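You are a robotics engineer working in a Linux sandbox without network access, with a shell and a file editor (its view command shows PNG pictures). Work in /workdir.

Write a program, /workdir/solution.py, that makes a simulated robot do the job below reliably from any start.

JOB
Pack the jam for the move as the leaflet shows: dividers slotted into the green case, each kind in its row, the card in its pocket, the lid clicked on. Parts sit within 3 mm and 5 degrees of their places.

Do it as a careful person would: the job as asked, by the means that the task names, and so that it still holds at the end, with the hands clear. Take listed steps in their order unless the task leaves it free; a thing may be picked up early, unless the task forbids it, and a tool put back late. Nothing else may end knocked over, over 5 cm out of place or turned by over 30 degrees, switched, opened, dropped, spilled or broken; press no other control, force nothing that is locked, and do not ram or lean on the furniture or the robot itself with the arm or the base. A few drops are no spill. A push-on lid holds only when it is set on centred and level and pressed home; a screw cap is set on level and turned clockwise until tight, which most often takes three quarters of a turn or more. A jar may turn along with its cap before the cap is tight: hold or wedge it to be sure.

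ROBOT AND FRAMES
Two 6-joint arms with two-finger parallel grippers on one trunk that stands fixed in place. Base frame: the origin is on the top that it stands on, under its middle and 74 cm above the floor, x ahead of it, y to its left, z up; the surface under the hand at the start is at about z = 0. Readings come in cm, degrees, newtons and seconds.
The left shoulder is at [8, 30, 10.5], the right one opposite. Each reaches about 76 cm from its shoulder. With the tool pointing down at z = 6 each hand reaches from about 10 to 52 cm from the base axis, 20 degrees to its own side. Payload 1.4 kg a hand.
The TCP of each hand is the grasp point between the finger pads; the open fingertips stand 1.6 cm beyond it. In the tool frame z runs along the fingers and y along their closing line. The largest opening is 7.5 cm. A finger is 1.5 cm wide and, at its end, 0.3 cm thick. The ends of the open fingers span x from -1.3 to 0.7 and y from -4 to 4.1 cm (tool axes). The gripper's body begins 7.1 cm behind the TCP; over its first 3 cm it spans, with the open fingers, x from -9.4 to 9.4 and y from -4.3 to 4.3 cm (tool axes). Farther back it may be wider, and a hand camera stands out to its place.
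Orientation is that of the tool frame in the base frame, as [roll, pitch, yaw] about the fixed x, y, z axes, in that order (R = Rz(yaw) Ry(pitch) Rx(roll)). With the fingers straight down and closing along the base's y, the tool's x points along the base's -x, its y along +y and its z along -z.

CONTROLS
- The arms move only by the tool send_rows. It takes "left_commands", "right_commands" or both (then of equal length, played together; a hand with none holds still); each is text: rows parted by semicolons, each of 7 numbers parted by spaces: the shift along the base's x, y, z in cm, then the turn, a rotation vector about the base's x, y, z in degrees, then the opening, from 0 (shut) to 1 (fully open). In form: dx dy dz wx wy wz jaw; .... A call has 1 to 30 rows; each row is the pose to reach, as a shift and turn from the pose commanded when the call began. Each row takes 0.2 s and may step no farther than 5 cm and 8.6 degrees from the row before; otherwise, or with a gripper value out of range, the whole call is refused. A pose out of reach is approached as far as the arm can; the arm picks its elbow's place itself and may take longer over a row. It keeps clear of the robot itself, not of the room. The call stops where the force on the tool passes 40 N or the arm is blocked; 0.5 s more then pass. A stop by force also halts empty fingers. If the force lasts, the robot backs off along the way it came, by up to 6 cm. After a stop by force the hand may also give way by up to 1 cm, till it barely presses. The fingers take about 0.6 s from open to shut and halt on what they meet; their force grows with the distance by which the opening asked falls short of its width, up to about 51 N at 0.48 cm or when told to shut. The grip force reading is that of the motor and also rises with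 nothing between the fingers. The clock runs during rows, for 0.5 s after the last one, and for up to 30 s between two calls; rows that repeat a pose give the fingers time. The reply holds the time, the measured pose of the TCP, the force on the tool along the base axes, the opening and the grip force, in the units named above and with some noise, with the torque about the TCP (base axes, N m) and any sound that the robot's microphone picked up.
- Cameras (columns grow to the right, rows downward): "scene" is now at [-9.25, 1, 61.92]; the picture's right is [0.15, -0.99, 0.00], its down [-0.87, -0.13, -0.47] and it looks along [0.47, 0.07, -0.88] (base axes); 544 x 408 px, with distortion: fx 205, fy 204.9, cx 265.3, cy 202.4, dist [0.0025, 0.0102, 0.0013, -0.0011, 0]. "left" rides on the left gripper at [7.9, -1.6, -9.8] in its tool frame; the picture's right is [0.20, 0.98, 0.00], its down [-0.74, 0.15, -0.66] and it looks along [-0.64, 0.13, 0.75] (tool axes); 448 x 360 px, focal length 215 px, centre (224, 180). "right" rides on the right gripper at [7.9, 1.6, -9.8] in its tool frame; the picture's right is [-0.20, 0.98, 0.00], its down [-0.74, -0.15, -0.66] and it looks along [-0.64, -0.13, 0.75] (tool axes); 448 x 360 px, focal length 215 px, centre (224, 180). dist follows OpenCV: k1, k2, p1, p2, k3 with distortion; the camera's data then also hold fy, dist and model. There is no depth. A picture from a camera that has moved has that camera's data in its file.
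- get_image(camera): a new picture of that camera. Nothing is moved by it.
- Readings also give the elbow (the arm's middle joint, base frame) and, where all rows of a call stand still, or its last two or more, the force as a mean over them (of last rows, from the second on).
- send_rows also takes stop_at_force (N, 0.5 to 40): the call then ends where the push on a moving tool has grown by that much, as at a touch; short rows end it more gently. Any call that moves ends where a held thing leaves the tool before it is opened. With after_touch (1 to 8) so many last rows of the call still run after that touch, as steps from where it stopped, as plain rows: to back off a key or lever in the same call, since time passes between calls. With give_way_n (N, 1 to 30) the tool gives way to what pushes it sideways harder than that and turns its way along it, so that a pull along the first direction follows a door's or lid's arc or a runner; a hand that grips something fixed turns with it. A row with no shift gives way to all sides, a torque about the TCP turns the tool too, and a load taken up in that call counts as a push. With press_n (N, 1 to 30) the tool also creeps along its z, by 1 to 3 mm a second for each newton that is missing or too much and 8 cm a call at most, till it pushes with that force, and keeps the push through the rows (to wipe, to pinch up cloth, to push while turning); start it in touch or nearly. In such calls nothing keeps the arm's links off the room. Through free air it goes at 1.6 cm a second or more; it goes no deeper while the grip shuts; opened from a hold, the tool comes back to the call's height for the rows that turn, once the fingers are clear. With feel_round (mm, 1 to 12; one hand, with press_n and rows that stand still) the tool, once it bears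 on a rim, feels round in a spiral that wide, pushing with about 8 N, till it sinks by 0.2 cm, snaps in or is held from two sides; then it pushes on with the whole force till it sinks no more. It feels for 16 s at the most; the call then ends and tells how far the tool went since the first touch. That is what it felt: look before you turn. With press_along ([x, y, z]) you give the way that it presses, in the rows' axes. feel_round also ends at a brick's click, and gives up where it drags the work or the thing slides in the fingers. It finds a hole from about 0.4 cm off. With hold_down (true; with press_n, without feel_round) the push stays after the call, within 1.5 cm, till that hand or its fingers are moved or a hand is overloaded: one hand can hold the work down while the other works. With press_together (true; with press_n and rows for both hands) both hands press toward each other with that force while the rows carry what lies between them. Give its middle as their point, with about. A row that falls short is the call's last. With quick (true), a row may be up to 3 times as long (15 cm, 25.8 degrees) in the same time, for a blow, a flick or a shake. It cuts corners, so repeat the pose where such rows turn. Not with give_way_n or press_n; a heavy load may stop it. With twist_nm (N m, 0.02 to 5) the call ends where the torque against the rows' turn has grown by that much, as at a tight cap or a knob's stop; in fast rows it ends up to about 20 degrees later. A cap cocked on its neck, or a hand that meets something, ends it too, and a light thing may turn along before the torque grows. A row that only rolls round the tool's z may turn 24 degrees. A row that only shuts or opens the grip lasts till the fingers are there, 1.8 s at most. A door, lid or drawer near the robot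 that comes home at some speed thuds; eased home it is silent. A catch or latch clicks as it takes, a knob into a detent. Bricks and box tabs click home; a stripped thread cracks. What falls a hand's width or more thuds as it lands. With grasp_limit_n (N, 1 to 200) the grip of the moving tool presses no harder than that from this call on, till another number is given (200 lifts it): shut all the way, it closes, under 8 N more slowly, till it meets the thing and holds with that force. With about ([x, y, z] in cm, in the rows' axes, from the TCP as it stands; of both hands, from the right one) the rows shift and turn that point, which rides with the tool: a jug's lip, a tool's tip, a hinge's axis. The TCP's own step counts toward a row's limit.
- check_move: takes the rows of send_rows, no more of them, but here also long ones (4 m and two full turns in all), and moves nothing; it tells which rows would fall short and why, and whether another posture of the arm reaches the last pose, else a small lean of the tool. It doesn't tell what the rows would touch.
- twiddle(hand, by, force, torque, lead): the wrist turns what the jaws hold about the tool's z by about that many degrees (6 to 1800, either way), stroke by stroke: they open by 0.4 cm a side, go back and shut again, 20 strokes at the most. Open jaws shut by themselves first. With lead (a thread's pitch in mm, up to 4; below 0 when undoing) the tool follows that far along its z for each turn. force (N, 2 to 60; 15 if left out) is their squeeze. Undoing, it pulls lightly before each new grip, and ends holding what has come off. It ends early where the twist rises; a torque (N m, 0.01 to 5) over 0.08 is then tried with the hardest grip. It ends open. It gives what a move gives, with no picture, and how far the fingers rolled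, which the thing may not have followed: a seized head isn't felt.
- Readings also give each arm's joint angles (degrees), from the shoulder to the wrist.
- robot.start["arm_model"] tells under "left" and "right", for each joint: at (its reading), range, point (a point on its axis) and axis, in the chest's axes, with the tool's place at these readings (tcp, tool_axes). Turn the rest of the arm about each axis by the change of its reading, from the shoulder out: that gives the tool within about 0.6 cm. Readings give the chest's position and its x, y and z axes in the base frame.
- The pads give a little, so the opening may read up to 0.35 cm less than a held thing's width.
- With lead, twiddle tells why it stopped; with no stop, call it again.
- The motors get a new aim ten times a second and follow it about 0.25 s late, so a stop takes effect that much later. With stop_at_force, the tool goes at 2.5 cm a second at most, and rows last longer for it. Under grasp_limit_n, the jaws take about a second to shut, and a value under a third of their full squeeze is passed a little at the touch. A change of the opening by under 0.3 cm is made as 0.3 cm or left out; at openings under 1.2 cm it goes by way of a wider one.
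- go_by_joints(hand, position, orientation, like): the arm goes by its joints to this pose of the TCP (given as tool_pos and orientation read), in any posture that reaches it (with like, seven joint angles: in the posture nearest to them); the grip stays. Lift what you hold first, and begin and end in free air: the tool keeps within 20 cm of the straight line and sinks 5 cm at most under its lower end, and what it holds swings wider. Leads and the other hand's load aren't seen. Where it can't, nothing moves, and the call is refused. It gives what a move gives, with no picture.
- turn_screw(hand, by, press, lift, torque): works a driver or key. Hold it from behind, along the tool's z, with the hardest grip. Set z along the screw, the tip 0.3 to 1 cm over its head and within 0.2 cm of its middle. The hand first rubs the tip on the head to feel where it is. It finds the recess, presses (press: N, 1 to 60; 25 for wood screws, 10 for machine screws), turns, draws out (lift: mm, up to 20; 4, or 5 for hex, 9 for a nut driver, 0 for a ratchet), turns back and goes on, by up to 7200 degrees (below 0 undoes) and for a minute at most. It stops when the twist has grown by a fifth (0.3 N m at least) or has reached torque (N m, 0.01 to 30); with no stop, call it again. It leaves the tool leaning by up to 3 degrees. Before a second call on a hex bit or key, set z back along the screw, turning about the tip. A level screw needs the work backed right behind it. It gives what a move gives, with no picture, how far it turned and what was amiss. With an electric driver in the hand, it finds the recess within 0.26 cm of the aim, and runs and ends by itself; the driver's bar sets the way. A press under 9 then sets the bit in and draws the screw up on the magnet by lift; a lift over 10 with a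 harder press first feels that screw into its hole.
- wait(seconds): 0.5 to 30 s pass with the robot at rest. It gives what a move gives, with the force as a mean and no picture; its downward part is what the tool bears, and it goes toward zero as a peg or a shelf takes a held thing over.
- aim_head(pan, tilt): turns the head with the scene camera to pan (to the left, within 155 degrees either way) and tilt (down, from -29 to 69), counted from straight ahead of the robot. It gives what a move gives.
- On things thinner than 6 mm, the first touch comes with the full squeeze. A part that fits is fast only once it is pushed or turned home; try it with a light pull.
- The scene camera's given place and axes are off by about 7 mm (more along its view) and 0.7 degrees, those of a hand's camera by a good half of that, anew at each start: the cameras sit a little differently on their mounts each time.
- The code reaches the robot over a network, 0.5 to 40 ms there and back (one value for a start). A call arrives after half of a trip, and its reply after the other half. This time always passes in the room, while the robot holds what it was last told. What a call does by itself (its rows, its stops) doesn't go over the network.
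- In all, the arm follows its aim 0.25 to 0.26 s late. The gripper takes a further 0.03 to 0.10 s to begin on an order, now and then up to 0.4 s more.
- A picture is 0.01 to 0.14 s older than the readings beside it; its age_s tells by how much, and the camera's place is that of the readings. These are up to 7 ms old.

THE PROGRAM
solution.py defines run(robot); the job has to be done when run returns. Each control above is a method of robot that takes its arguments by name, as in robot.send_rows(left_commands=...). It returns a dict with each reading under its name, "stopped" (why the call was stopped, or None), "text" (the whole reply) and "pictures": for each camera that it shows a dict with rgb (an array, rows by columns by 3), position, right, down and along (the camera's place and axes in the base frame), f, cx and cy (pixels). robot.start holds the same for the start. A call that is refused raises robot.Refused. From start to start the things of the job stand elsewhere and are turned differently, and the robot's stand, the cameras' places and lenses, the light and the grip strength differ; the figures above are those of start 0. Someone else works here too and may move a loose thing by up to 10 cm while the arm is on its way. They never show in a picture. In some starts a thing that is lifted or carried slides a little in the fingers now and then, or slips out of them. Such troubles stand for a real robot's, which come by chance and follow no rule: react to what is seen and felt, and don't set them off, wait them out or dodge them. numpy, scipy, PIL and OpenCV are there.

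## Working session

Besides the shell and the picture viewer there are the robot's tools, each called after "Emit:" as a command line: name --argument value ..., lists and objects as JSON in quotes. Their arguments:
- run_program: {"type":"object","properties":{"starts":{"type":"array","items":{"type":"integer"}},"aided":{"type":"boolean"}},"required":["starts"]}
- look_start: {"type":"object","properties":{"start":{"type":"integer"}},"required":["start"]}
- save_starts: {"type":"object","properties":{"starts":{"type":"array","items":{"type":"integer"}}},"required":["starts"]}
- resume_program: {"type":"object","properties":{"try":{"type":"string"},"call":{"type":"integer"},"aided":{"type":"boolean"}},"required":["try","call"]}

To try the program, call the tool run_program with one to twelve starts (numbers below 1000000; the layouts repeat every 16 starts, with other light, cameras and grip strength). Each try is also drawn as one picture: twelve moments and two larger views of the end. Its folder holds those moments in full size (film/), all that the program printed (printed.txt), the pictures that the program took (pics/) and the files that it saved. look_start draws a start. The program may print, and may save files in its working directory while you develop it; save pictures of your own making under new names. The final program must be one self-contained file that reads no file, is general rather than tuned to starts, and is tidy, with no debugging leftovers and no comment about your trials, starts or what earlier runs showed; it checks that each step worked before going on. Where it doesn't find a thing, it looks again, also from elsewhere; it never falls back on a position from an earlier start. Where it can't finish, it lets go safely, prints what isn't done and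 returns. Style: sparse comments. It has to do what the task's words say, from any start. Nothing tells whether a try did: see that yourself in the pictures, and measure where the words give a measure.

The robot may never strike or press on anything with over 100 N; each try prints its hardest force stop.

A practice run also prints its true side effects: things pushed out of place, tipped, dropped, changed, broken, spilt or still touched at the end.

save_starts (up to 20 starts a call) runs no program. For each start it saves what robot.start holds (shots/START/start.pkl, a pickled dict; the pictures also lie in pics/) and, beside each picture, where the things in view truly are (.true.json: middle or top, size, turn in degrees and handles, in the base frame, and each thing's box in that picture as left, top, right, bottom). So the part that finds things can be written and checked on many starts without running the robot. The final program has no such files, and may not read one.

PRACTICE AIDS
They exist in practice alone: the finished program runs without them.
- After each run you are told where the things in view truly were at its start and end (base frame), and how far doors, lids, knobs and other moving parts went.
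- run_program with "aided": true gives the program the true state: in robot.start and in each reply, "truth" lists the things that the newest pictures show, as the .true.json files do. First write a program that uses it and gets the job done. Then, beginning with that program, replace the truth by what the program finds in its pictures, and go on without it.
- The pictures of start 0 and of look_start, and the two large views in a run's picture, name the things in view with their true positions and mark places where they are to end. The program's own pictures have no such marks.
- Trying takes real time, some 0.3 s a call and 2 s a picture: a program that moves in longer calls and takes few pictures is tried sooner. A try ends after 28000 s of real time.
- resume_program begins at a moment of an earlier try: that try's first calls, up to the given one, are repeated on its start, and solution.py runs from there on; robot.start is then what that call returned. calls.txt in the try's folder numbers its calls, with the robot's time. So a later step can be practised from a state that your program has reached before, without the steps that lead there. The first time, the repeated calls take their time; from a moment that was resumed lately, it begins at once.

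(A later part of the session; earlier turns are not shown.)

View /workdir/v/a.png

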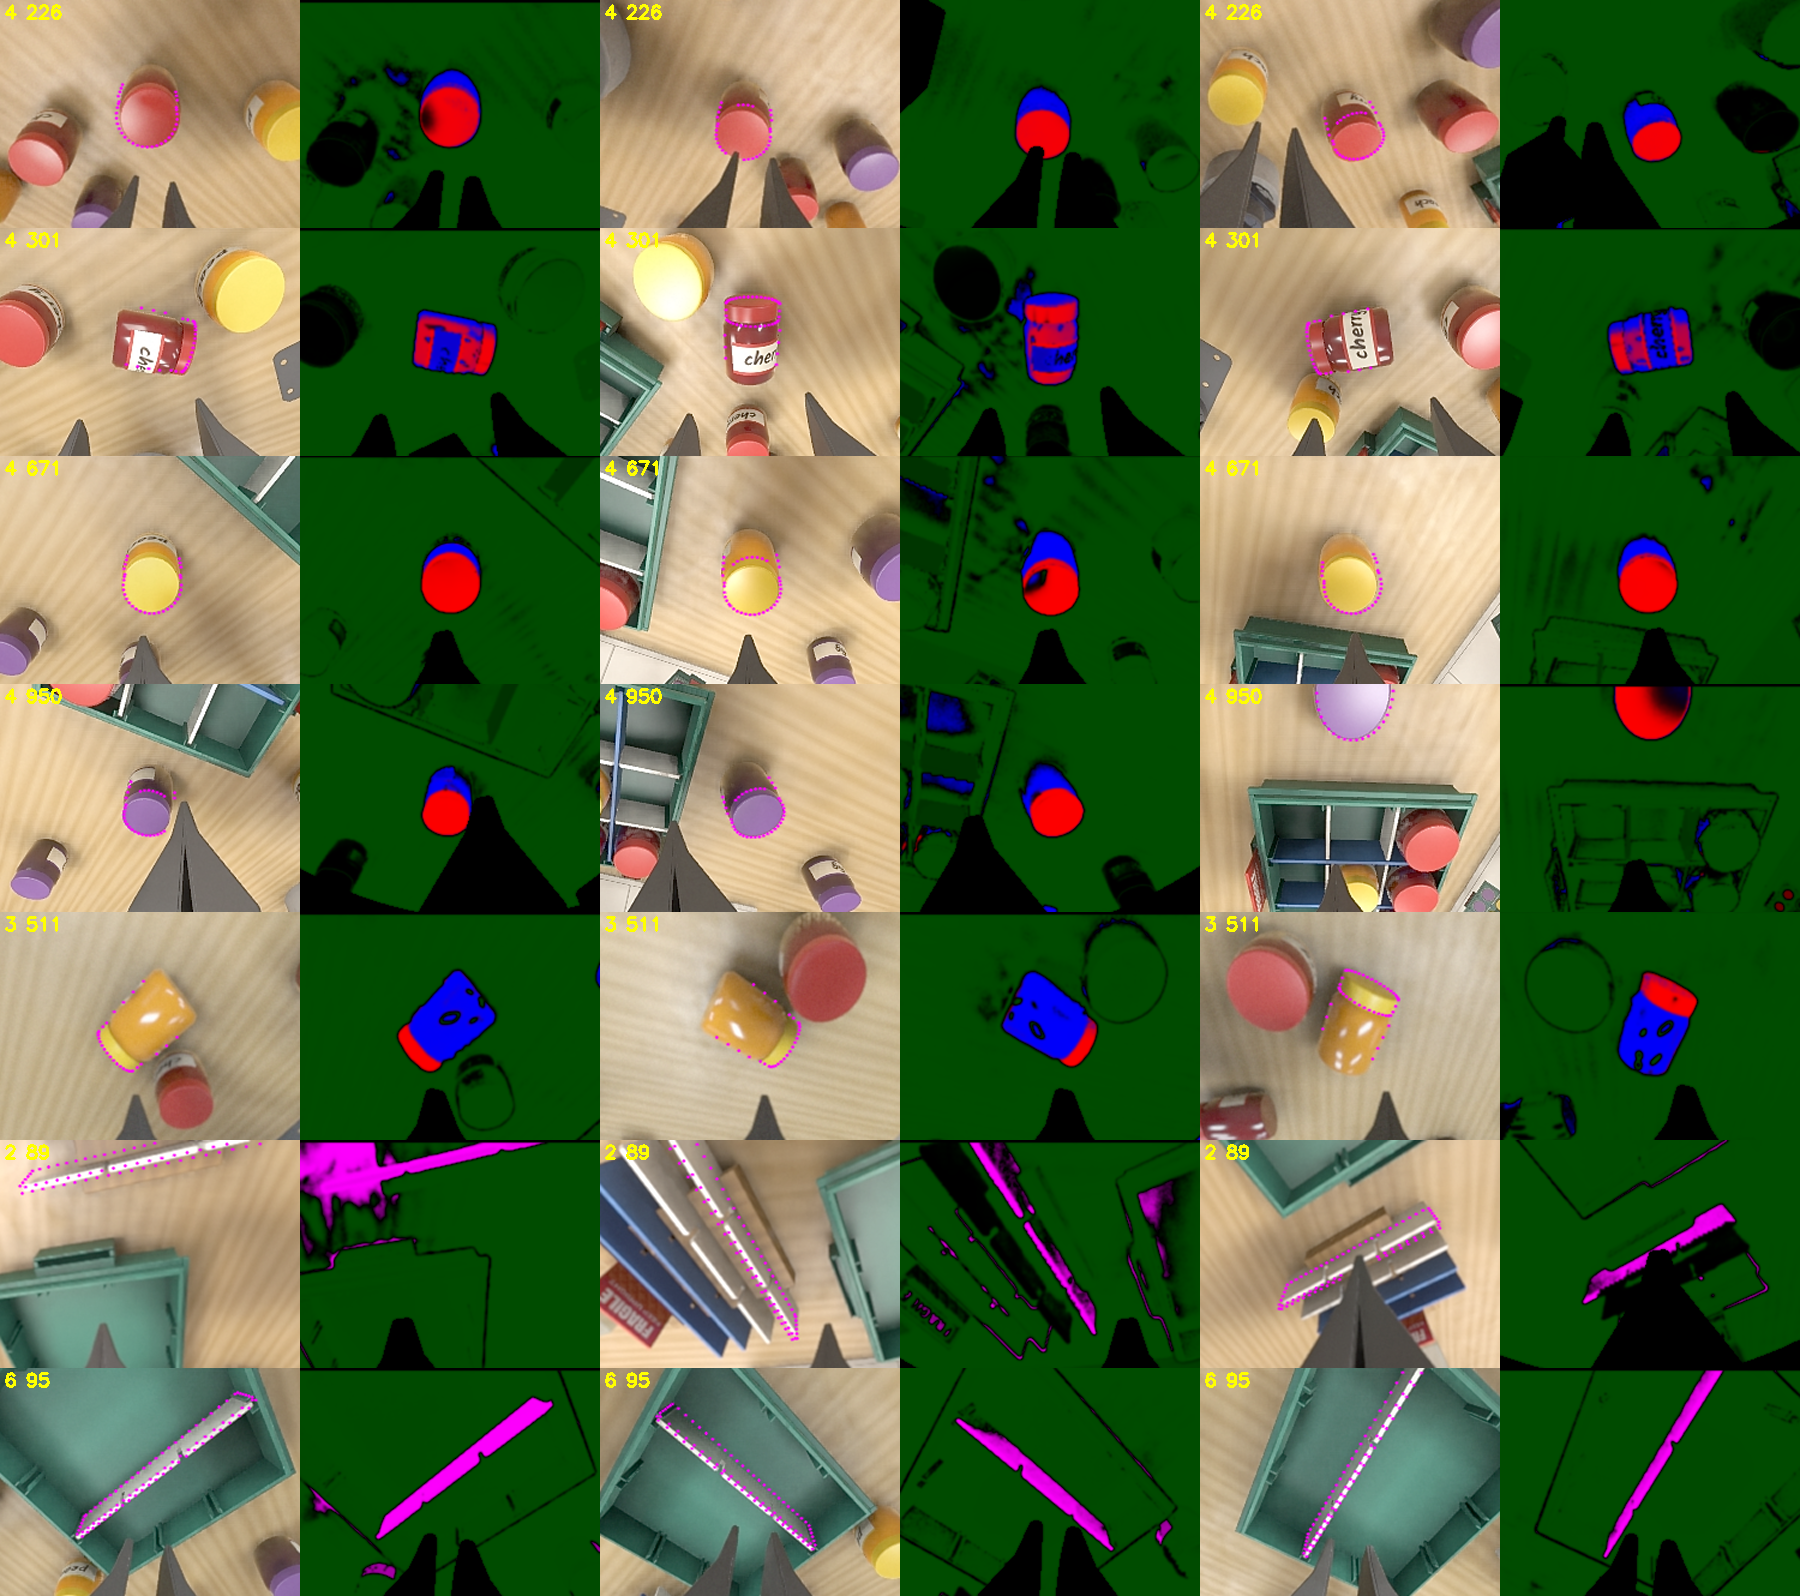

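```bash
cd /workdir && wc -l src/*.py && cat src/strays.py
```

```text
   286 src/arm.py
   124 src/dbg.py
    36 src/ex10.py
     1 src/ex11.py
    43 src/ex3.py
    30 src/ex4.py
     8 src/ex5.py
    15 src/ex6.py
    19 src/ex7.py
    15 src/ex8.py
    23 src/ex9.py
   728 src/job.py
   140 src/kin.py
   179 src/strays.py
   191 src/survey.py
   126 src/things.py
   322 src/vis.py
   162 src/world.py
  2448 total


# ---------------------------------------------------------------- things that lie in any pose

# Colours as logarithms of red / green, blue / green and brightness, less those of the table: mean and spread.
TINTS = {'wood': (0, 0, -0.05, 0.035, 0.06, 0.35), 'shade': (0.06, -0.1, -0.8, 0.06, 0.14, 0.5),
         'white': (-0.16, 0.23, -0.4, 0.07, 0.07, 0.6), 'veil': (-0.12, 0.15, 0.05, 0.04, 0.07, 0.2),
         'green': (-0.66, 0.14, -1.1, 0.22, 0.09, 0.6), 'blue': (-0.5, 0.65, -1.1, 0.19, 0.13, 0.55),
         'card': (0.6, 0.17, -0.7, 0.32, 0.15, 0.55),
         'cherry jam': (0.5, 0.13, -1.15, 0.28, 0.15, 0.4), 'cherry cap': (0.77, 0.23, -0.5, 0.24, 0.08, 0.4),
         'peach jam': (0.28, -0.7, -0.6, 0.08, 0.33, 0.4), 'peach cap': (0.02, -0.72, -0.2, 0.07, 0.28, 0.38),
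         'fig jam': (0.14, 0.18, -1.1, 0.1, 0.16, 0.42), 'fig cap': (0.16, 0.78, -0.5, 0.09, 0.15, 0.4)}
PAINTS = {'case': [{'green': 1}], 'rack': [], 'white divider': [{'white': 1}], 'blue divider': [{'blue': 1}],
          'card': [{'card': 0.8, 'white': 0.2}], 'lid': [{'green': 1}, {'veil': 0.7, 'white': 0.3}],
          **{name: [{name[:-3] + 'jam': 0.8, 'white': 0.2}, {name[:-3] + 'cap': 1, 'white': 0.01}] for name in KINDS}}


def patch(xs, zs):
    return np.array([(x, 0, z) for x in xs for z in zs])


def climb(score, T, keeps, spreads, free, lever):
    """Improves poses by random steps in the `free` base axes, and keeps ever fewer of them."""
    random, T = np.random.default_rng(0), T[:, None]
    for keep, spread in zip(keeps, spreads):
        scores = score(T.reshape(-1, 4, 4)).reshape(T.shape[:2])
        best = np.argsort(-scores.max(1))[:int(keep)]
        found = T[best, scores[best].argmax(1)]
        steps = random.normal(size=(max(12, 200 // len(best)), 6)) * spread * free
        steps *= random.random(steps.shape) < 0.6
        steps[0] = 0
        turns = Rotation.from_rotvec(steps[:, 3:] / lever).as_matrix()
        T = pose(turns @ found[:, None, :3, :3], found[:, None, :3, 3] + steps[:, :3])
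    return found


class Stray:
    """Finds the pose of a lost thing that explains most of its colours in pictures from several sides."""
    SPACINGS, STEP, SPAN, HEIGHT = (1.5, 0.8, 0.4), 0.5, 20, 14

    # What tells top from bottom: slots, print, cap. A colour, its points, and the turns that look alike.
    TELLTALES = {'white divider': (lambda c: -pale(c), patch((-2.95, 2.95), np.linspace(2.6, 4.1, 6)), 180),
                 'blue divider': (lambda c: -blue(c), patch((-2.95, 2.95), np.linspace(0.3, 1.8, 6)), 180),
                 'card': (ink, patch(np.linspace(-2.2, 2.2, 15), np.linspace(5.2, 5.9, 4)), 90)}

    def __init__(self, world, thing, spot, pictures):
        self.world, self.thing, self.spot = world, thing, spot
        self.centred, self.lever = pose(p=-thing.middle), max(thing.bulk[0][0], 3.5)
        self.surfaces = []
        for spacing in self.SPACINGS:
            parts = [part for shape in thing.shapes for part in shape.surface(spacing)]
            points, normals = map(np.vstack, zip(*parts))
            self.surfaces.append((points - thing.middle, normals,
                                  np.concatenate([[i] * len(part[0]) for i, part in enumerate(parts)])))
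        self.views = [view for view in map(self.evidence, pictures) if view]
        axes = [np.arange(c - self.SPAN, c + self.SPAN, self.STEP) for c in spot]
        self.grid = np.stack(np.meshgrid(*axes, np.arange(-1.5, self.HEIGHT, self.STEP), indexing='ij'), -1)
        self.room = world.room(self.grid, [world.case]).astype(np.float32)

    def evidence(self, pic):
        """How much more each pixel looks like each part than like what is known there, and the depth of that."""
        world, uv = self.world, np.stack(np.meshgrid(*map(np.arange, pic.size)), -1)
        rays, foot = pic.rays(uv[::2, ::2]).reshape(-1, 3), pic.on_plane(uv, 0.0)
        clutter = (world.behind_leaflet(pic, foot - [1.5, 0, 0]) | (np.abs(foot[..., :2] - (30, 0)) > (45, 75)).any(-1)
                   | (np.abs(np.abs(foot[..., :2]) - np.abs(world.arms[0].chain.base[:2])) < (5, 12)).all(-1))
        front, covers = np.full(uv.shape[:2], 1e3, np.float32), {}
        for thing in world.present():
            for shape in thing.shapes if norm(thing.xy - self.spot) < 45 else []:
                depth = np.minimum(shape.depth(inv(pic.T) @ thing.T, rays), 1e3).astype(np.float32)
                depth = cv2.resize(depth.reshape(uv[::2, ::2].shape[:2]), pic.size, interpolation=cv2.INTER_NEAREST)
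                covers[thing.name] = np.minimum(covers.get(thing.name, 1e3), cv2.erode(depth, np.ones((7, 7))))
                front = front if shape.clear else np.minimum(front, depth)
        shown = pic.shows(uv) & (norm(foot[..., :2] - self.spot) < 35)
        bare = shown & ~clutter & (np.min([front, *covers.values()], 0) == 1e3)
        if bare.sum() < 300:
            return None
        colour = np.dstack(chroma(pic.rgb) + (np.log(pic.rgb + 6).mean(-1),))
        colour -= np.median(colour[bare], 0)
        like = {name: np.exp(-0.5 * norm((colour - tint[:3]) / tint[3:]) ** 2) / np.prod(tint[3:])
                for name, tint in TINTS.items()}

        def parts(name):
            return np.array([sum(like[tint] * share for tint, share in paint.items()) for paint in PAINTS[name]])

        own = parts(self.thing.name)
        known = like['wood'] + 0.1 * like['shade'] + clutter * (3 * like['white'] + like['veil'] + 0.4 * own.sum(0))
        known += sum((depth < 1e3) * parts(name).sum(0) for name, depth in covers.items())
        gain = ((own - known) / (own.sum(0) + known + 1) * shown).astype(np.float32)
        scale = pic.f[0] / norm(np.r_[self.spot, 3] - pic.T[:3, 3])
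        maps = [np.vstack([np.dstack([cv2.GaussianBlur(g, (0, 0), 0.25 * spacing * scale) * shown, front])
                           for g in gain]) for spacing in self.SPACINGS]
        return pic, maps

    def gains(self, view, P, part, level):
        """The evidence at points in a view's camera frame, and whether it tells anything."""
        pic, maps = view
        uv = np.clip(pic.project(P), 0, pic.size - 1) + np.multiply.outer(part, (0, pic.size[1]))
        gain, front = np.moveaxis(pic.sample(uv, maps[level]), -1, 0)
        return gain, (P[..., 2] < front + 0.6) & (P[..., 2] > 4) & (gain != 0)

    def explained(self, T, level):
        """Pixels that the thing explains with its middle at poses T, and pixels that it covers."""
        (points, normals, part), total = self.surfaces[level], np.zeros((2, len(T)))
        for view in self.views:
            C = inv(view[0].T) @ T
            P = apply(C, points)
            gain, seen = self.gains(view, P, part, level)
            facing = np.maximum(inv(C)[:, :3, 3] @ normals.T - (points * normals).sum(1), 0)
            area = seen * facing * view[0].f[0] ** 2 / np.maximum(P[..., 2], 4) ** 3
            total += (gain * area).sum(1), area.sum(1)
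        return total

    def score(self, T, level):
        """As explained, but less where the thing would float or be inside another."""
        cells = np.rint((apply(T, self.surfaces[0][0]) - self.grid[0, 0, 0]) / self.STEP).astype(int)
        room = self.room[tuple(np.moveaxis(np.clip(cells, 0, np.array(self.room.shape) - 1), -1, 0))]
        odd = 3 * np.maximum(-room - 0.2, 0).mean(1) + 0.15 * np.maximum(room.min(1) - 0.7, 0)
        gain, area = self.explained(T, level)
        return gain - odd * area

    def guesses(self, count=15000):
        """Poses that put some point of the thing where the views agree on its colour."""
        random, (points, normals, part) = np.random.default_rng(0), self.surfaces[1]
        votes, grid = 0, self.grid.reshape(len(self.grid), -1, 3)
        for view in self.views:
            gain, seen = self.gains(view, apply(inv(view[0].T), grid), part.max() * (self.thing.name != 'lid'), 2)
            votes = votes + np.maximum(gain, -0.3) * seen * (1 if view[0].arm else 0.3)
        weights = np.maximum(votes.ravel() * (self.room.ravel() > -0.4), 0) ** 3 + 1e-9
        marks = points[part == part.max() * (self.thing.name != 'lid')]
        R = Rotation.from_quat(random.normal(size=(count, 4))).as_matrix()
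        level = spin(2, random.uniform(0, 360, count)) @ spin(0, random.choice(self.rests(), count))
        R = np.where((tilt(R) < (50 if self.thing is self.world.lid else 180))[:, None, None], R, level)
        R[::2] = level[::2]
        return (pose(R, grid.reshape(-1, 3)[random.choice(len(weights), count, p=weights / weights.sum())])
                @ pose(p=-marks[random.integers(len(marks), size=count)]))

    def rests(self):
        """The turns about its x by which the thing can rest."""
        return [0] if self.thing is self.world.lid else [0, 90, 180] if self.thing in self.world.jars else [0, 90, -90]

    def improve(self, T, level, keep, free=1):
        spreads = np.geomspace(0.7, 0.2, 10) * self.SPACINGS[level]
        return climb(lambda T: self.score(T, level), T, np.geomspace(*keep, 10), spreads, free, self.lever)

    def search(self, seats):
        """The best pose, one at rest or in a seat if that does nearly as well; its carrier and its merit."""
        T, seated = self.guesses(), np.reshape([carrier.T @ local for carrier, local in seats], (-1, 4, 4))
        seated = seated @ inv(self.centred)
        for level, keep in enumerate([(400, 60), (60, 12), (10, 2)]):
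            T = self.improve(np.vstack([T, seated]), level, keep)
        options = [(T[0], Table, 1.0)]
        for turn in self.rests() if self.thing not in self.world.plates else (90, -90):
            R = spin(2, np.arange(0, 360, 5)) @ spin(0, turn)
            height = -apply(pose(R[0]), self.thing.skin - self.thing.middle)[:, 2].min()
            height += FLOOR * (distance(T[0, :3, 3], self.world.case.T, self.world.case.bulk[0]) < -0.5)
            rest = pose(R, np.r_[T[0, :2, 3], height])
            for level in (1, 2):
                rest = self.improve(rest, level, (6, 1), (1, 1, 0, 0, 0, 1))
            options.append((rest[0], None if turn == 0 else Table, 1.1))
        if seats:
            best = self.score(seated, 2).argmax()
            options.append((seated[best], seats[best][0], 1.25))
        T = np.array([option[0] for option in options])
        best = (self.score(T, 2) * [option[2] for option in options]).argmax()
        self.options = options
        gain, area = self.explained(T[best:best + 1], 2)[:, 0]
        return T[best] @ self.centred, options[best][1], gain / (area + 1000)

    def right_way_up(self, views):
        """The turn of a plate about its middle that agrees with views (picture, pose)."""
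        key, points, step = self.TELLTALES[self.thing.name]
        turns = pose(spin(1, np.arange(0, 360, step)), self.thing.middle) @ self.centred
        points = (points + patch(np.linspace(-0.45, 0.45, 7), [0])[:, None]).reshape(-1, 3)
        evidence = np.zeros(len(turns))
        for pic, T in views:
            uv = pic.pixels(apply(T @ turns, points)).reshape(len(turns), 7, -1, 2)
            seen = pic.shows(uv).all((0, 1))
            evidence += (key(pic.sample(uv)) * seen).sum(2).max(1)
        return turns[evidence.argmax()]
```

```bash
cd /workdir && cat t36.py eps.py && cat src/dbg.py && cat build.sh
```

```text
# offline locate on cached episodes: run[:n,n] ... ; env SHOW=1 draws
from eps import *
g=load('kin','vis','things','arm','world','survey','strays','job'); globals().update(g); D=load('kin','vis','things','arm','world','survey','strays','job','dbg')
ims=[];lab=[]
for a in sys.argv[1:]:
    r,*k=a.split(':')
    for e in episodes(r):
        if k and str(e['n']) not in k[0].split(','): continue
        w,th,V,S=setup(g,e)
        if th is None or not w.case.known: continue
        tr=[t for l in e['S']+e['V'] for t in l['truth'] or []]; c=D['tr_of'](w.case,tr)
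        M=w.case.T@inv(D['truth_pose'](c)); name=D['TN'].get(th.name,th.name.replace(' jar',' jam jar'))
        cand=[t for t in tr if t['name']==name and min([norm(apply(M,t['centre'])-apply(o.T,o.middle)) for o in w.present() if o.name==th.name]+[9])>2.0]
        spot=e['spot'] if e['spot'] is not None else th.xy
        t=min(cand,key=lambda t:norm(apply(M,t['centre'])[:2]-spot)) if cand else None
        t0=time.time()
        for p,l in zip(V,e['V']):
            arm=p.arm=w.arms[l['tag']=='right']; q=l['state']['arms'][l['tag']=='right']; arm.q,arm.slack=q[0],q[3]
            if norm(w.case.xy-spot)<25: p.T=arm.T@arm.mount; w.sight(p,w.case)
            w.mask_arms(p)
        s=Stray(w,th,spot,V+S); T,carrier,merit=s.search(w.seats(th)); mid=apply(T,th.middle)
        O=np.array([o[0] for o in s.options]); sc=s.score(O,2)
        err=apply(M,t['centre'])-mid if t else np.full(3,99.)
        far=norm(apply(M,t['centre'])[:2]-spot) if t else 99
        dt=(t['tilt']-tilt(T)) if t else 0
        if th in w.plates and t: dt=min(abs(dt),abs(180-t['tilt']-tilt(T)),*[abs(dt+k) for k in (90,-90) if th.name=='card'])
        bad=norm(err)>1 or abs(dt)>10
        print('BAD' if bad else '   ',r[1:3]+'_'+r[9:],e['n'],th.name[:6],'m%.2f'%merit,carrier and carrier.name,'d%.0f'%far,err.round(1),'tilt %d/%.0f'%(t['tilt'] if t else -1,tilt(T)),(sc[1:]/sc[0]).round(2),'%.0f'%sc[0],'%.0fs'%(time.time()-t0),flush=True)
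        if os.environ.get('SHOW'):
            for p,maps in [v for v in s.views if v[0].arm][::2]:
                u,v=p.pixels(apply(M,t['centre']) if t and far<20 else mid).astype(int); u=np.clip(u,125,323); v=np.clip(v,95,190); c=np.s_[v-95:v+95,u-125:u+125]
                im=canvas(p,1)
                for sh in th.shapes:
                    for _,P,N in sh.outline(p,inv(p.T)@T,False): dots(im,p.pixels(apply(T,P[::2])),(255,0,255),1,.7)
                G=maps[2][...,0].reshape(-1,360,448); ev=np.dstack([G[0].clip(0,1),-G.max(0).clip(-1,0)*.3,G[-1].clip(0,1)])
                ims+=[im[c],(ev*255).astype(np.uint8)[c]]; lab+=[f'{r[9:]} {e["n"]}','']
if ims: mont(ims[:42],'v/a.png',6,1.2,labels=lab)
# locate episodes from the logs, cached
from dev import *
import re,os,time
def episodes(r):
    f=f'v/eps_{r}.pkl'
    if os.path.exists(f): return pickle.load(open(f,'rb'))
    L=logs(r); txt=open(f'runs/{r}/debug.txt').read(); out=[]
    for m in re.finditer(r' STRAY (\d+) ([a-z ]+) (-?\d\.\d\d) \[([^\]]*)\](?:.*spot \[([^\]]*)\])?',txt):
        n=int(m[1]); P=[l for l in L if l['n']<=n]; V=[]
        for l in P[::-1]:
            if l['tag']=='scene' or len(V)==5 or V and V[0]['n']-l['n']>4: break
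            V.insert(0,l)
        if len(V)<3: continue
        S=[l for l in P if l['tag']=='scene'][-3:]
        out.append(dict(run=r,n=n,name=m[2],V=V,S=S,spot=np.array(m[5].split(),float) if m[5] else None))
    pickle.dump(out,open(f,'wb')); return out
def setup(g,e):
    w=mkworld(g,e['V'][-1]); th=next((t for t in w.things if t.name==e['name'] and not t.known),None)
    return w,th,[mkpic(g,l) for l in e['V']],[mkpic(g,l) for l in e['S']]


import sys, pickle, time, traceback, functools
np.set_printoptions(precision=2, suppress=True, linewidth=190)
LOG, TRUTH, T0 = [], {}, time.time()
TN = {'case': 'jam case', 'rack': 'slotted block', 'lid': 'clear lid', 'card': 'fragile card'}
def truth_pose(t):
    T = flat(*t['centre'][:2], t['yaw'], t['foot_top_z'][0])
    return T @ shift(0, .6) if t['name'] == 'jam case' else T
def tr_of(th, tr=None):
    n = TN.get(th.name, th.name.replace(' jar', ' jam jar'))
    c = [t for t in (TRUTH.get('now') if tr is None else tr) or [] if t['name'] == n]
    mid = apply(th.T, UP * th.bulk[-1][2] / 2)
    return min(c, key=lambda t: norm(mid - t['centre'])) if c else None
def rel(w, th):
    """true - believed middle of a thing, relative to the case, in the case's axes; yaw error; true tilt"""
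    t, c = tr_of(th), tr_of(w.case) or TRUTH.get('case')
    if not t or not c: return ''
    TRUTH['case'] = c
    C = truth_pose(c); mid = apply(th.T, UP * th.bulk[-1][2] / 2)
    e = apply(inv(C), t['centre']) - apply(inv(w.case.T), mid)
    y = wrap(t['yaw'] - c['yaw'] - heading(th.T) + heading(w.case.T), 180) if 'jar' not in th.name else 0
    return ' | true %s err %s yaw %.1f tilt %.1f/%.1f' % (apply(inv(C), t['centre']), e, y, t['tilt'], tilt(th.T))
def off(th):
    t = tr_of(th, [t for l in LOG[-3:] for t in l['truth'] or []])
    return '| true %s tilt %.0f/%.0f' % (np.array(t['centre']) - apply(th.T, th.middle), t['tilt'], tilt(th.T)) if t else '| unseen'
class Spy:
    def __init__(s, r): s.r, s.start, s.n, s.clock = r, r.start, 0, 0
    def __getattr__(s, k):
        if k == 'Refused': return s.r.Refused
        def call(**a):
            s.n += 1; rep = getattr(s.r, k)(**a); s.clock = rep.get('clock', s.clock)
            if k == 'get_image': TRUTH['now'] = rep.get('truth')
            for l in rep.get('text', '').split('\n'):
                if 'sound' in l or 'heard' in l or 'click' in l: print('HEARD', s.n, l, rep['right_force'], rep['left_force'])
            if rep.get('stopped'): print('STOP', s.n, rep['stopped'][:70])
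            return rep
        return call
def state(w):
    return dict(things=[(t.known, t.T, t.carrier.name if t.carrier else None, t.local) for t in w.things], leaflet=w.leaflet,
                arms=[(a.q, a.width, a.mount, a.slack) for a in w.arms], x=w.belief.x.copy())
def hook(cls, name, after=None, before=None):
    f = getattr(cls, name)
    def g(*a, **k):
        if before: before(*a, **k)
        r = f(*a, **k)
        if after: after(r, *a, **k)
        return r
    setattr(cls, name, g)
def keep(w, pic, tag):
    pic.n = w.robot.n
    LOG.append(dict(tag=tag, n=w.robot.n, pic={k: (cv2.imencode('.png', v.astype(np.uint8))[1] if k in ('rgb', 'hidden') else v.copy()) for k, v in vars(pic).items() if k not in ('arm', 'n')}, truth=TRUTH.get('now'), state=state(w)))
    if len(LOG) % 50 == 0: flush()
def flush():
    i = (len(LOG) - 1) // 50; pickle.dump(LOG[50 * i:], open('log%02d.pkl' % i, 'wb'))
    if len(LOG) % 50 == 0:
        for l in LOG: l['pic'] = None
OUT, BRIEF = sys.stdout, []
class Tee:
    f, line = open('debug.txt', 'w'), ''
    def write(s, x):
        s.f.write(x); s.line += x
        if s.line.endswith('\n'):
            if not s.line.startswith((' ', 'PLAN')): BRIEF.append(s.line)
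            s.line = ''; s.f.flush()
    def flush(s): pass
def save(w):
    def pack(o): return {k: ('@', (w.things + w.arms + [Table]).index(v)) if isinstance(v, (Thing, Arm)) or v is Table else v for k, v in vars(o).items() if k not in ('world', 'belief', 'chain', 'shapes', 'robot', 'arms', 'things', 'plates', 'jars', 'troubles')}
    pickle.dump(dict(objs=[pack(o) for o in w.things + w.arms + [w, w.belief]], model=w.robot.start['arm_model']), open('ckpt_%d.pkl' % w.robot.n, 'wb'))
def restore(robot, run, n):
    d = pickle.load(open('/workdir/runs/%s/ckpt_%d.pkl' % (run, n), 'rb')); s = Spy(robot); s.start = dict(robot.start, arm_model=d['model']); s.n = n
    if 'left_tool_pos' not in s.start: s.start.update(robot.wait(seconds=0.5)); s.n += 1
    w = Packer(s); all_ = w.things + w.arms
    for o, v in zip(all_ + [w, w.belief], d['objs']):
        for k, x in v.items(): setattr(o, k, (all_ + [Table])[x[1]] if isinstance(x, tuple) and len(x) == 2 and isinstance(x[0], str) else x)
    return w
def debug_run(robot, body, resume=None):
    sys.stdout = Tee()
    hook(Arm, 'look', lambda r, a: keep(a.world, r, a.name))
    hook(World, 'mask_arms', lambda r, w, p: keep(w, p, 'scene'))
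    hook(World, 'measure', lambda r, w, p, t, *a, **k: print('  %d see %s %s %s %.2f/%d' % (p.n, t.name, r[0].x[:6], r[0].x[6:], r[0].share, r[0].count)))
    hook(World, 'refit', lambda r, w, p, t, *a, **k: k or len(a) > 3 or print('  %d refit %s %s %.2f/%d z %.2f%s' % (p.n, t.name, r[0].x, r[0].share, r[0].count, t.T[2, 3], rel(w, t))))
    hook(Arm, 'settle', lambda r, a, *x, **k: print('  settle %.2f lift %.2f' % (r, a.lift - a.give(a.q)[1:4] @ (a.q - a.command + a.give(a.q) * 0)[1:4] / (a.give(a.q)[1:4] ** 2).sum()), a.bias[:3]))
    hook(Packer, 'plan', lambda r, w, *a: print('PLAN %.1f %s %s %s t=%.0f/%.0f' % (r[0], r[1].name, r[2].name, r[4:], w.robot.clock, time.time() - T0)))
    hook(World, 'seek', lambda r, w, p, t: print(' SEEK %s %.2f' % (t.name, 0), t.known, w.belief.x[t.slot]))
    hook(Packer, 'relay', lambda r, w, *a: print('RELAY %.1f' % r[0], r[1].name, r[2].name, r[3].T[:3, 3], r[4:]))
    hook(Packer, 'check_load', lambda r, w, a, *x: norm(gap(TRUTH['l'], a.held.local) * [1, 1, 1, .1, .1, .1]) > .3 and print('SLID', w.robot.n, a.held.name, gap(TRUTH['l'], a.held.local)), lambda w, a, *x: TRUTH.update(l=a.held.local))
    hook(Stray, 'search', lambda r, s: print(' STRAY', s.world.robot.n, s.thing.name, '%.2f' % r[0], apply(r[1], s.thing.middle), r[1][2, :3], 'spot', s.spot, 't=%.0f' % (time.time() - T0)))
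    hook(Packer, 'locate', lambda r, w, t, s: print('LOCATED', w.robot.n, t.name, t.known and (apply(t.T, t.middle).round(1), t.T[2, :3].round(1), not t.carrier), off(t)))
    hook(Packer, 'plan_rescue', lambda r, w, t, T: np.allclose(T, t.T) and print('RESCUE %.1f' % r[0], r[1].name, GRIPS[t.name].index(r[2]), r[2].pads[r[4], :3, 3], 'tilt %.0f' % tilt(r[2].at(t.T)[r[3], r[4]])))
    hook(Packer, 'plan_drag', lambda r, w, t: print('DRAG', w.robot.n, r[0].name, r[2][:2, 3], 'tilt %.0f' % tilt(r[1])))
    hook(Packer, 'plan_handover', lambda r, w, a, b, s: print('HANDOVER', w.robot.n, GRIPS[a.held.name].index(r[1]), r[0].round(), 't=%.0f' % (time.time() - T0)))
    hook(Packer, 'pinpoint', lambda r, w, p, t, s: print('  %d pin %s %.2f' % (p.n, t.name, s), gap(np.eye(4), inv(t.local) @ r), off(t)))
    hook(Packer, 'grasp', lambda r, w, a, *x: print(' GRASP', w.robot.n, a.width))
    hook(Packer, 'recover', None, lambda w, t: print('TROUBLE', w.robot.n, t))
    hook(Packer, 'put', None, lambda w, a, s: print(' PUT', w.robot.n, 'width', a.width))
    hook(Packer, 'bring', None, lambda w, *a: (save(w), print(' CKPT', w.robot.n)))
    hook(Packer, 'look_around', None, lambda w, *a: (save(w), print(' CKPT', w.robot.n)))
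    hook(Packer, 'misfit', lambda r, w, a, t, s: print(' DONE' if apply(a.T, PAD)[2] > 9 else ' MISFIT' + ' held' * bool(a.held), t.name, r[0], '%.2f' % r[1], rel(w, t)))
    hook(Arm, 'drop', lambda r, a: print('DROP', a.world.robot.n, a.name, r.name, r.T[:3, 3], 'pad', apply(a.T, PAD)), lambda a: print('drop from', a.held.T[:3, 3]))
    w = restore(robot, *resume) if resume else Packer(Spy(robot))
    try: body(w)
    except Exception: print(' '.join(l.strip() for l in traceback.format_exc().split('\n') if '~' not in l and '^' not in l)[-350:])
    finally:
        flush(); sys.stdout = OUT; open('brief.txt', 'w').write(''.join(BRIEF)); print(''.join(l for l in BRIEF if l.startswith(('GIVE', 'FINAL', 'Trace')))[-600:], sum(l.startswith('DROP') for l in BRIEF), 'drops', sum(l.startswith('TROUBLE') for l in BRIEF), 'troubles')
        print('END t=%.0f/%.0f' % (w.robot.clock, time.time() - T0))
def final(w):
    tr = TRUTH.get('now') or []; c = [t for t in tr if t['name'] == 'jam case']
    if not c: return
    out = ''
    for t in tr:
        if t['name'] in ('jam case', 'slotted block', 'jam leaflet'): continue
        p = apply(inv(truth_pose(c[0])), t['centre'])
        if 'jar' in t['name']: want = np.round(p / CELL) * CELL * [1, 0, 0] + [0, {'c': CELL, 'p': 0, 'f': -CELL}[t['name'][0]], 3.8]
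        else: want = {'w': [0, np.sign(p[1]) * 2.95, 2.6], 'b': [np.sign(p[0]) * 2.95, 0, 2.6], 'f': [0, -10.3, 3.8], 'c': [0, 0, 7.2]}[t['name'][0]]
        e = norm(p - want); out += ' %s%.0f' % (t['name'][0] + ('j' if 'jar' in t['name'] else ''), e * 100) + ('/%d' % t['tilt'] if t['tilt'] > 1 else '')
    print('FINAL', out)
def report(r, w, pictures):
    tr = [t for l in LOG if l['tag'] == 'scene' for t in l['truth'] or []]
    out = ''
    for th in [w.case, w.lid, w.plates[0]] + w.jars:
        t = tr_of(th, tr)
        if t: out += ' %.1f/%s' % (norm(truth_pose(t)[:2, 3] - th.xy), '%.0f' % wrap(t['yaw'] - heading(th.T), 360 if th is w.case else 180) if 'jar' not in th.name else (th.carrier is Table) * 'F') if th.known else ' --'
    print(' SURVEY', w.pocket.round(), out)
#!/bin/bash
cd /workdir/src; cat kin.py vis.py things.py arm.py world.py survey.py strays.py job.py $(for n in "$@"; do echo $n.py; done) > ../solution.py; python -m py_compile ../solution.py
python ../lint.py
```

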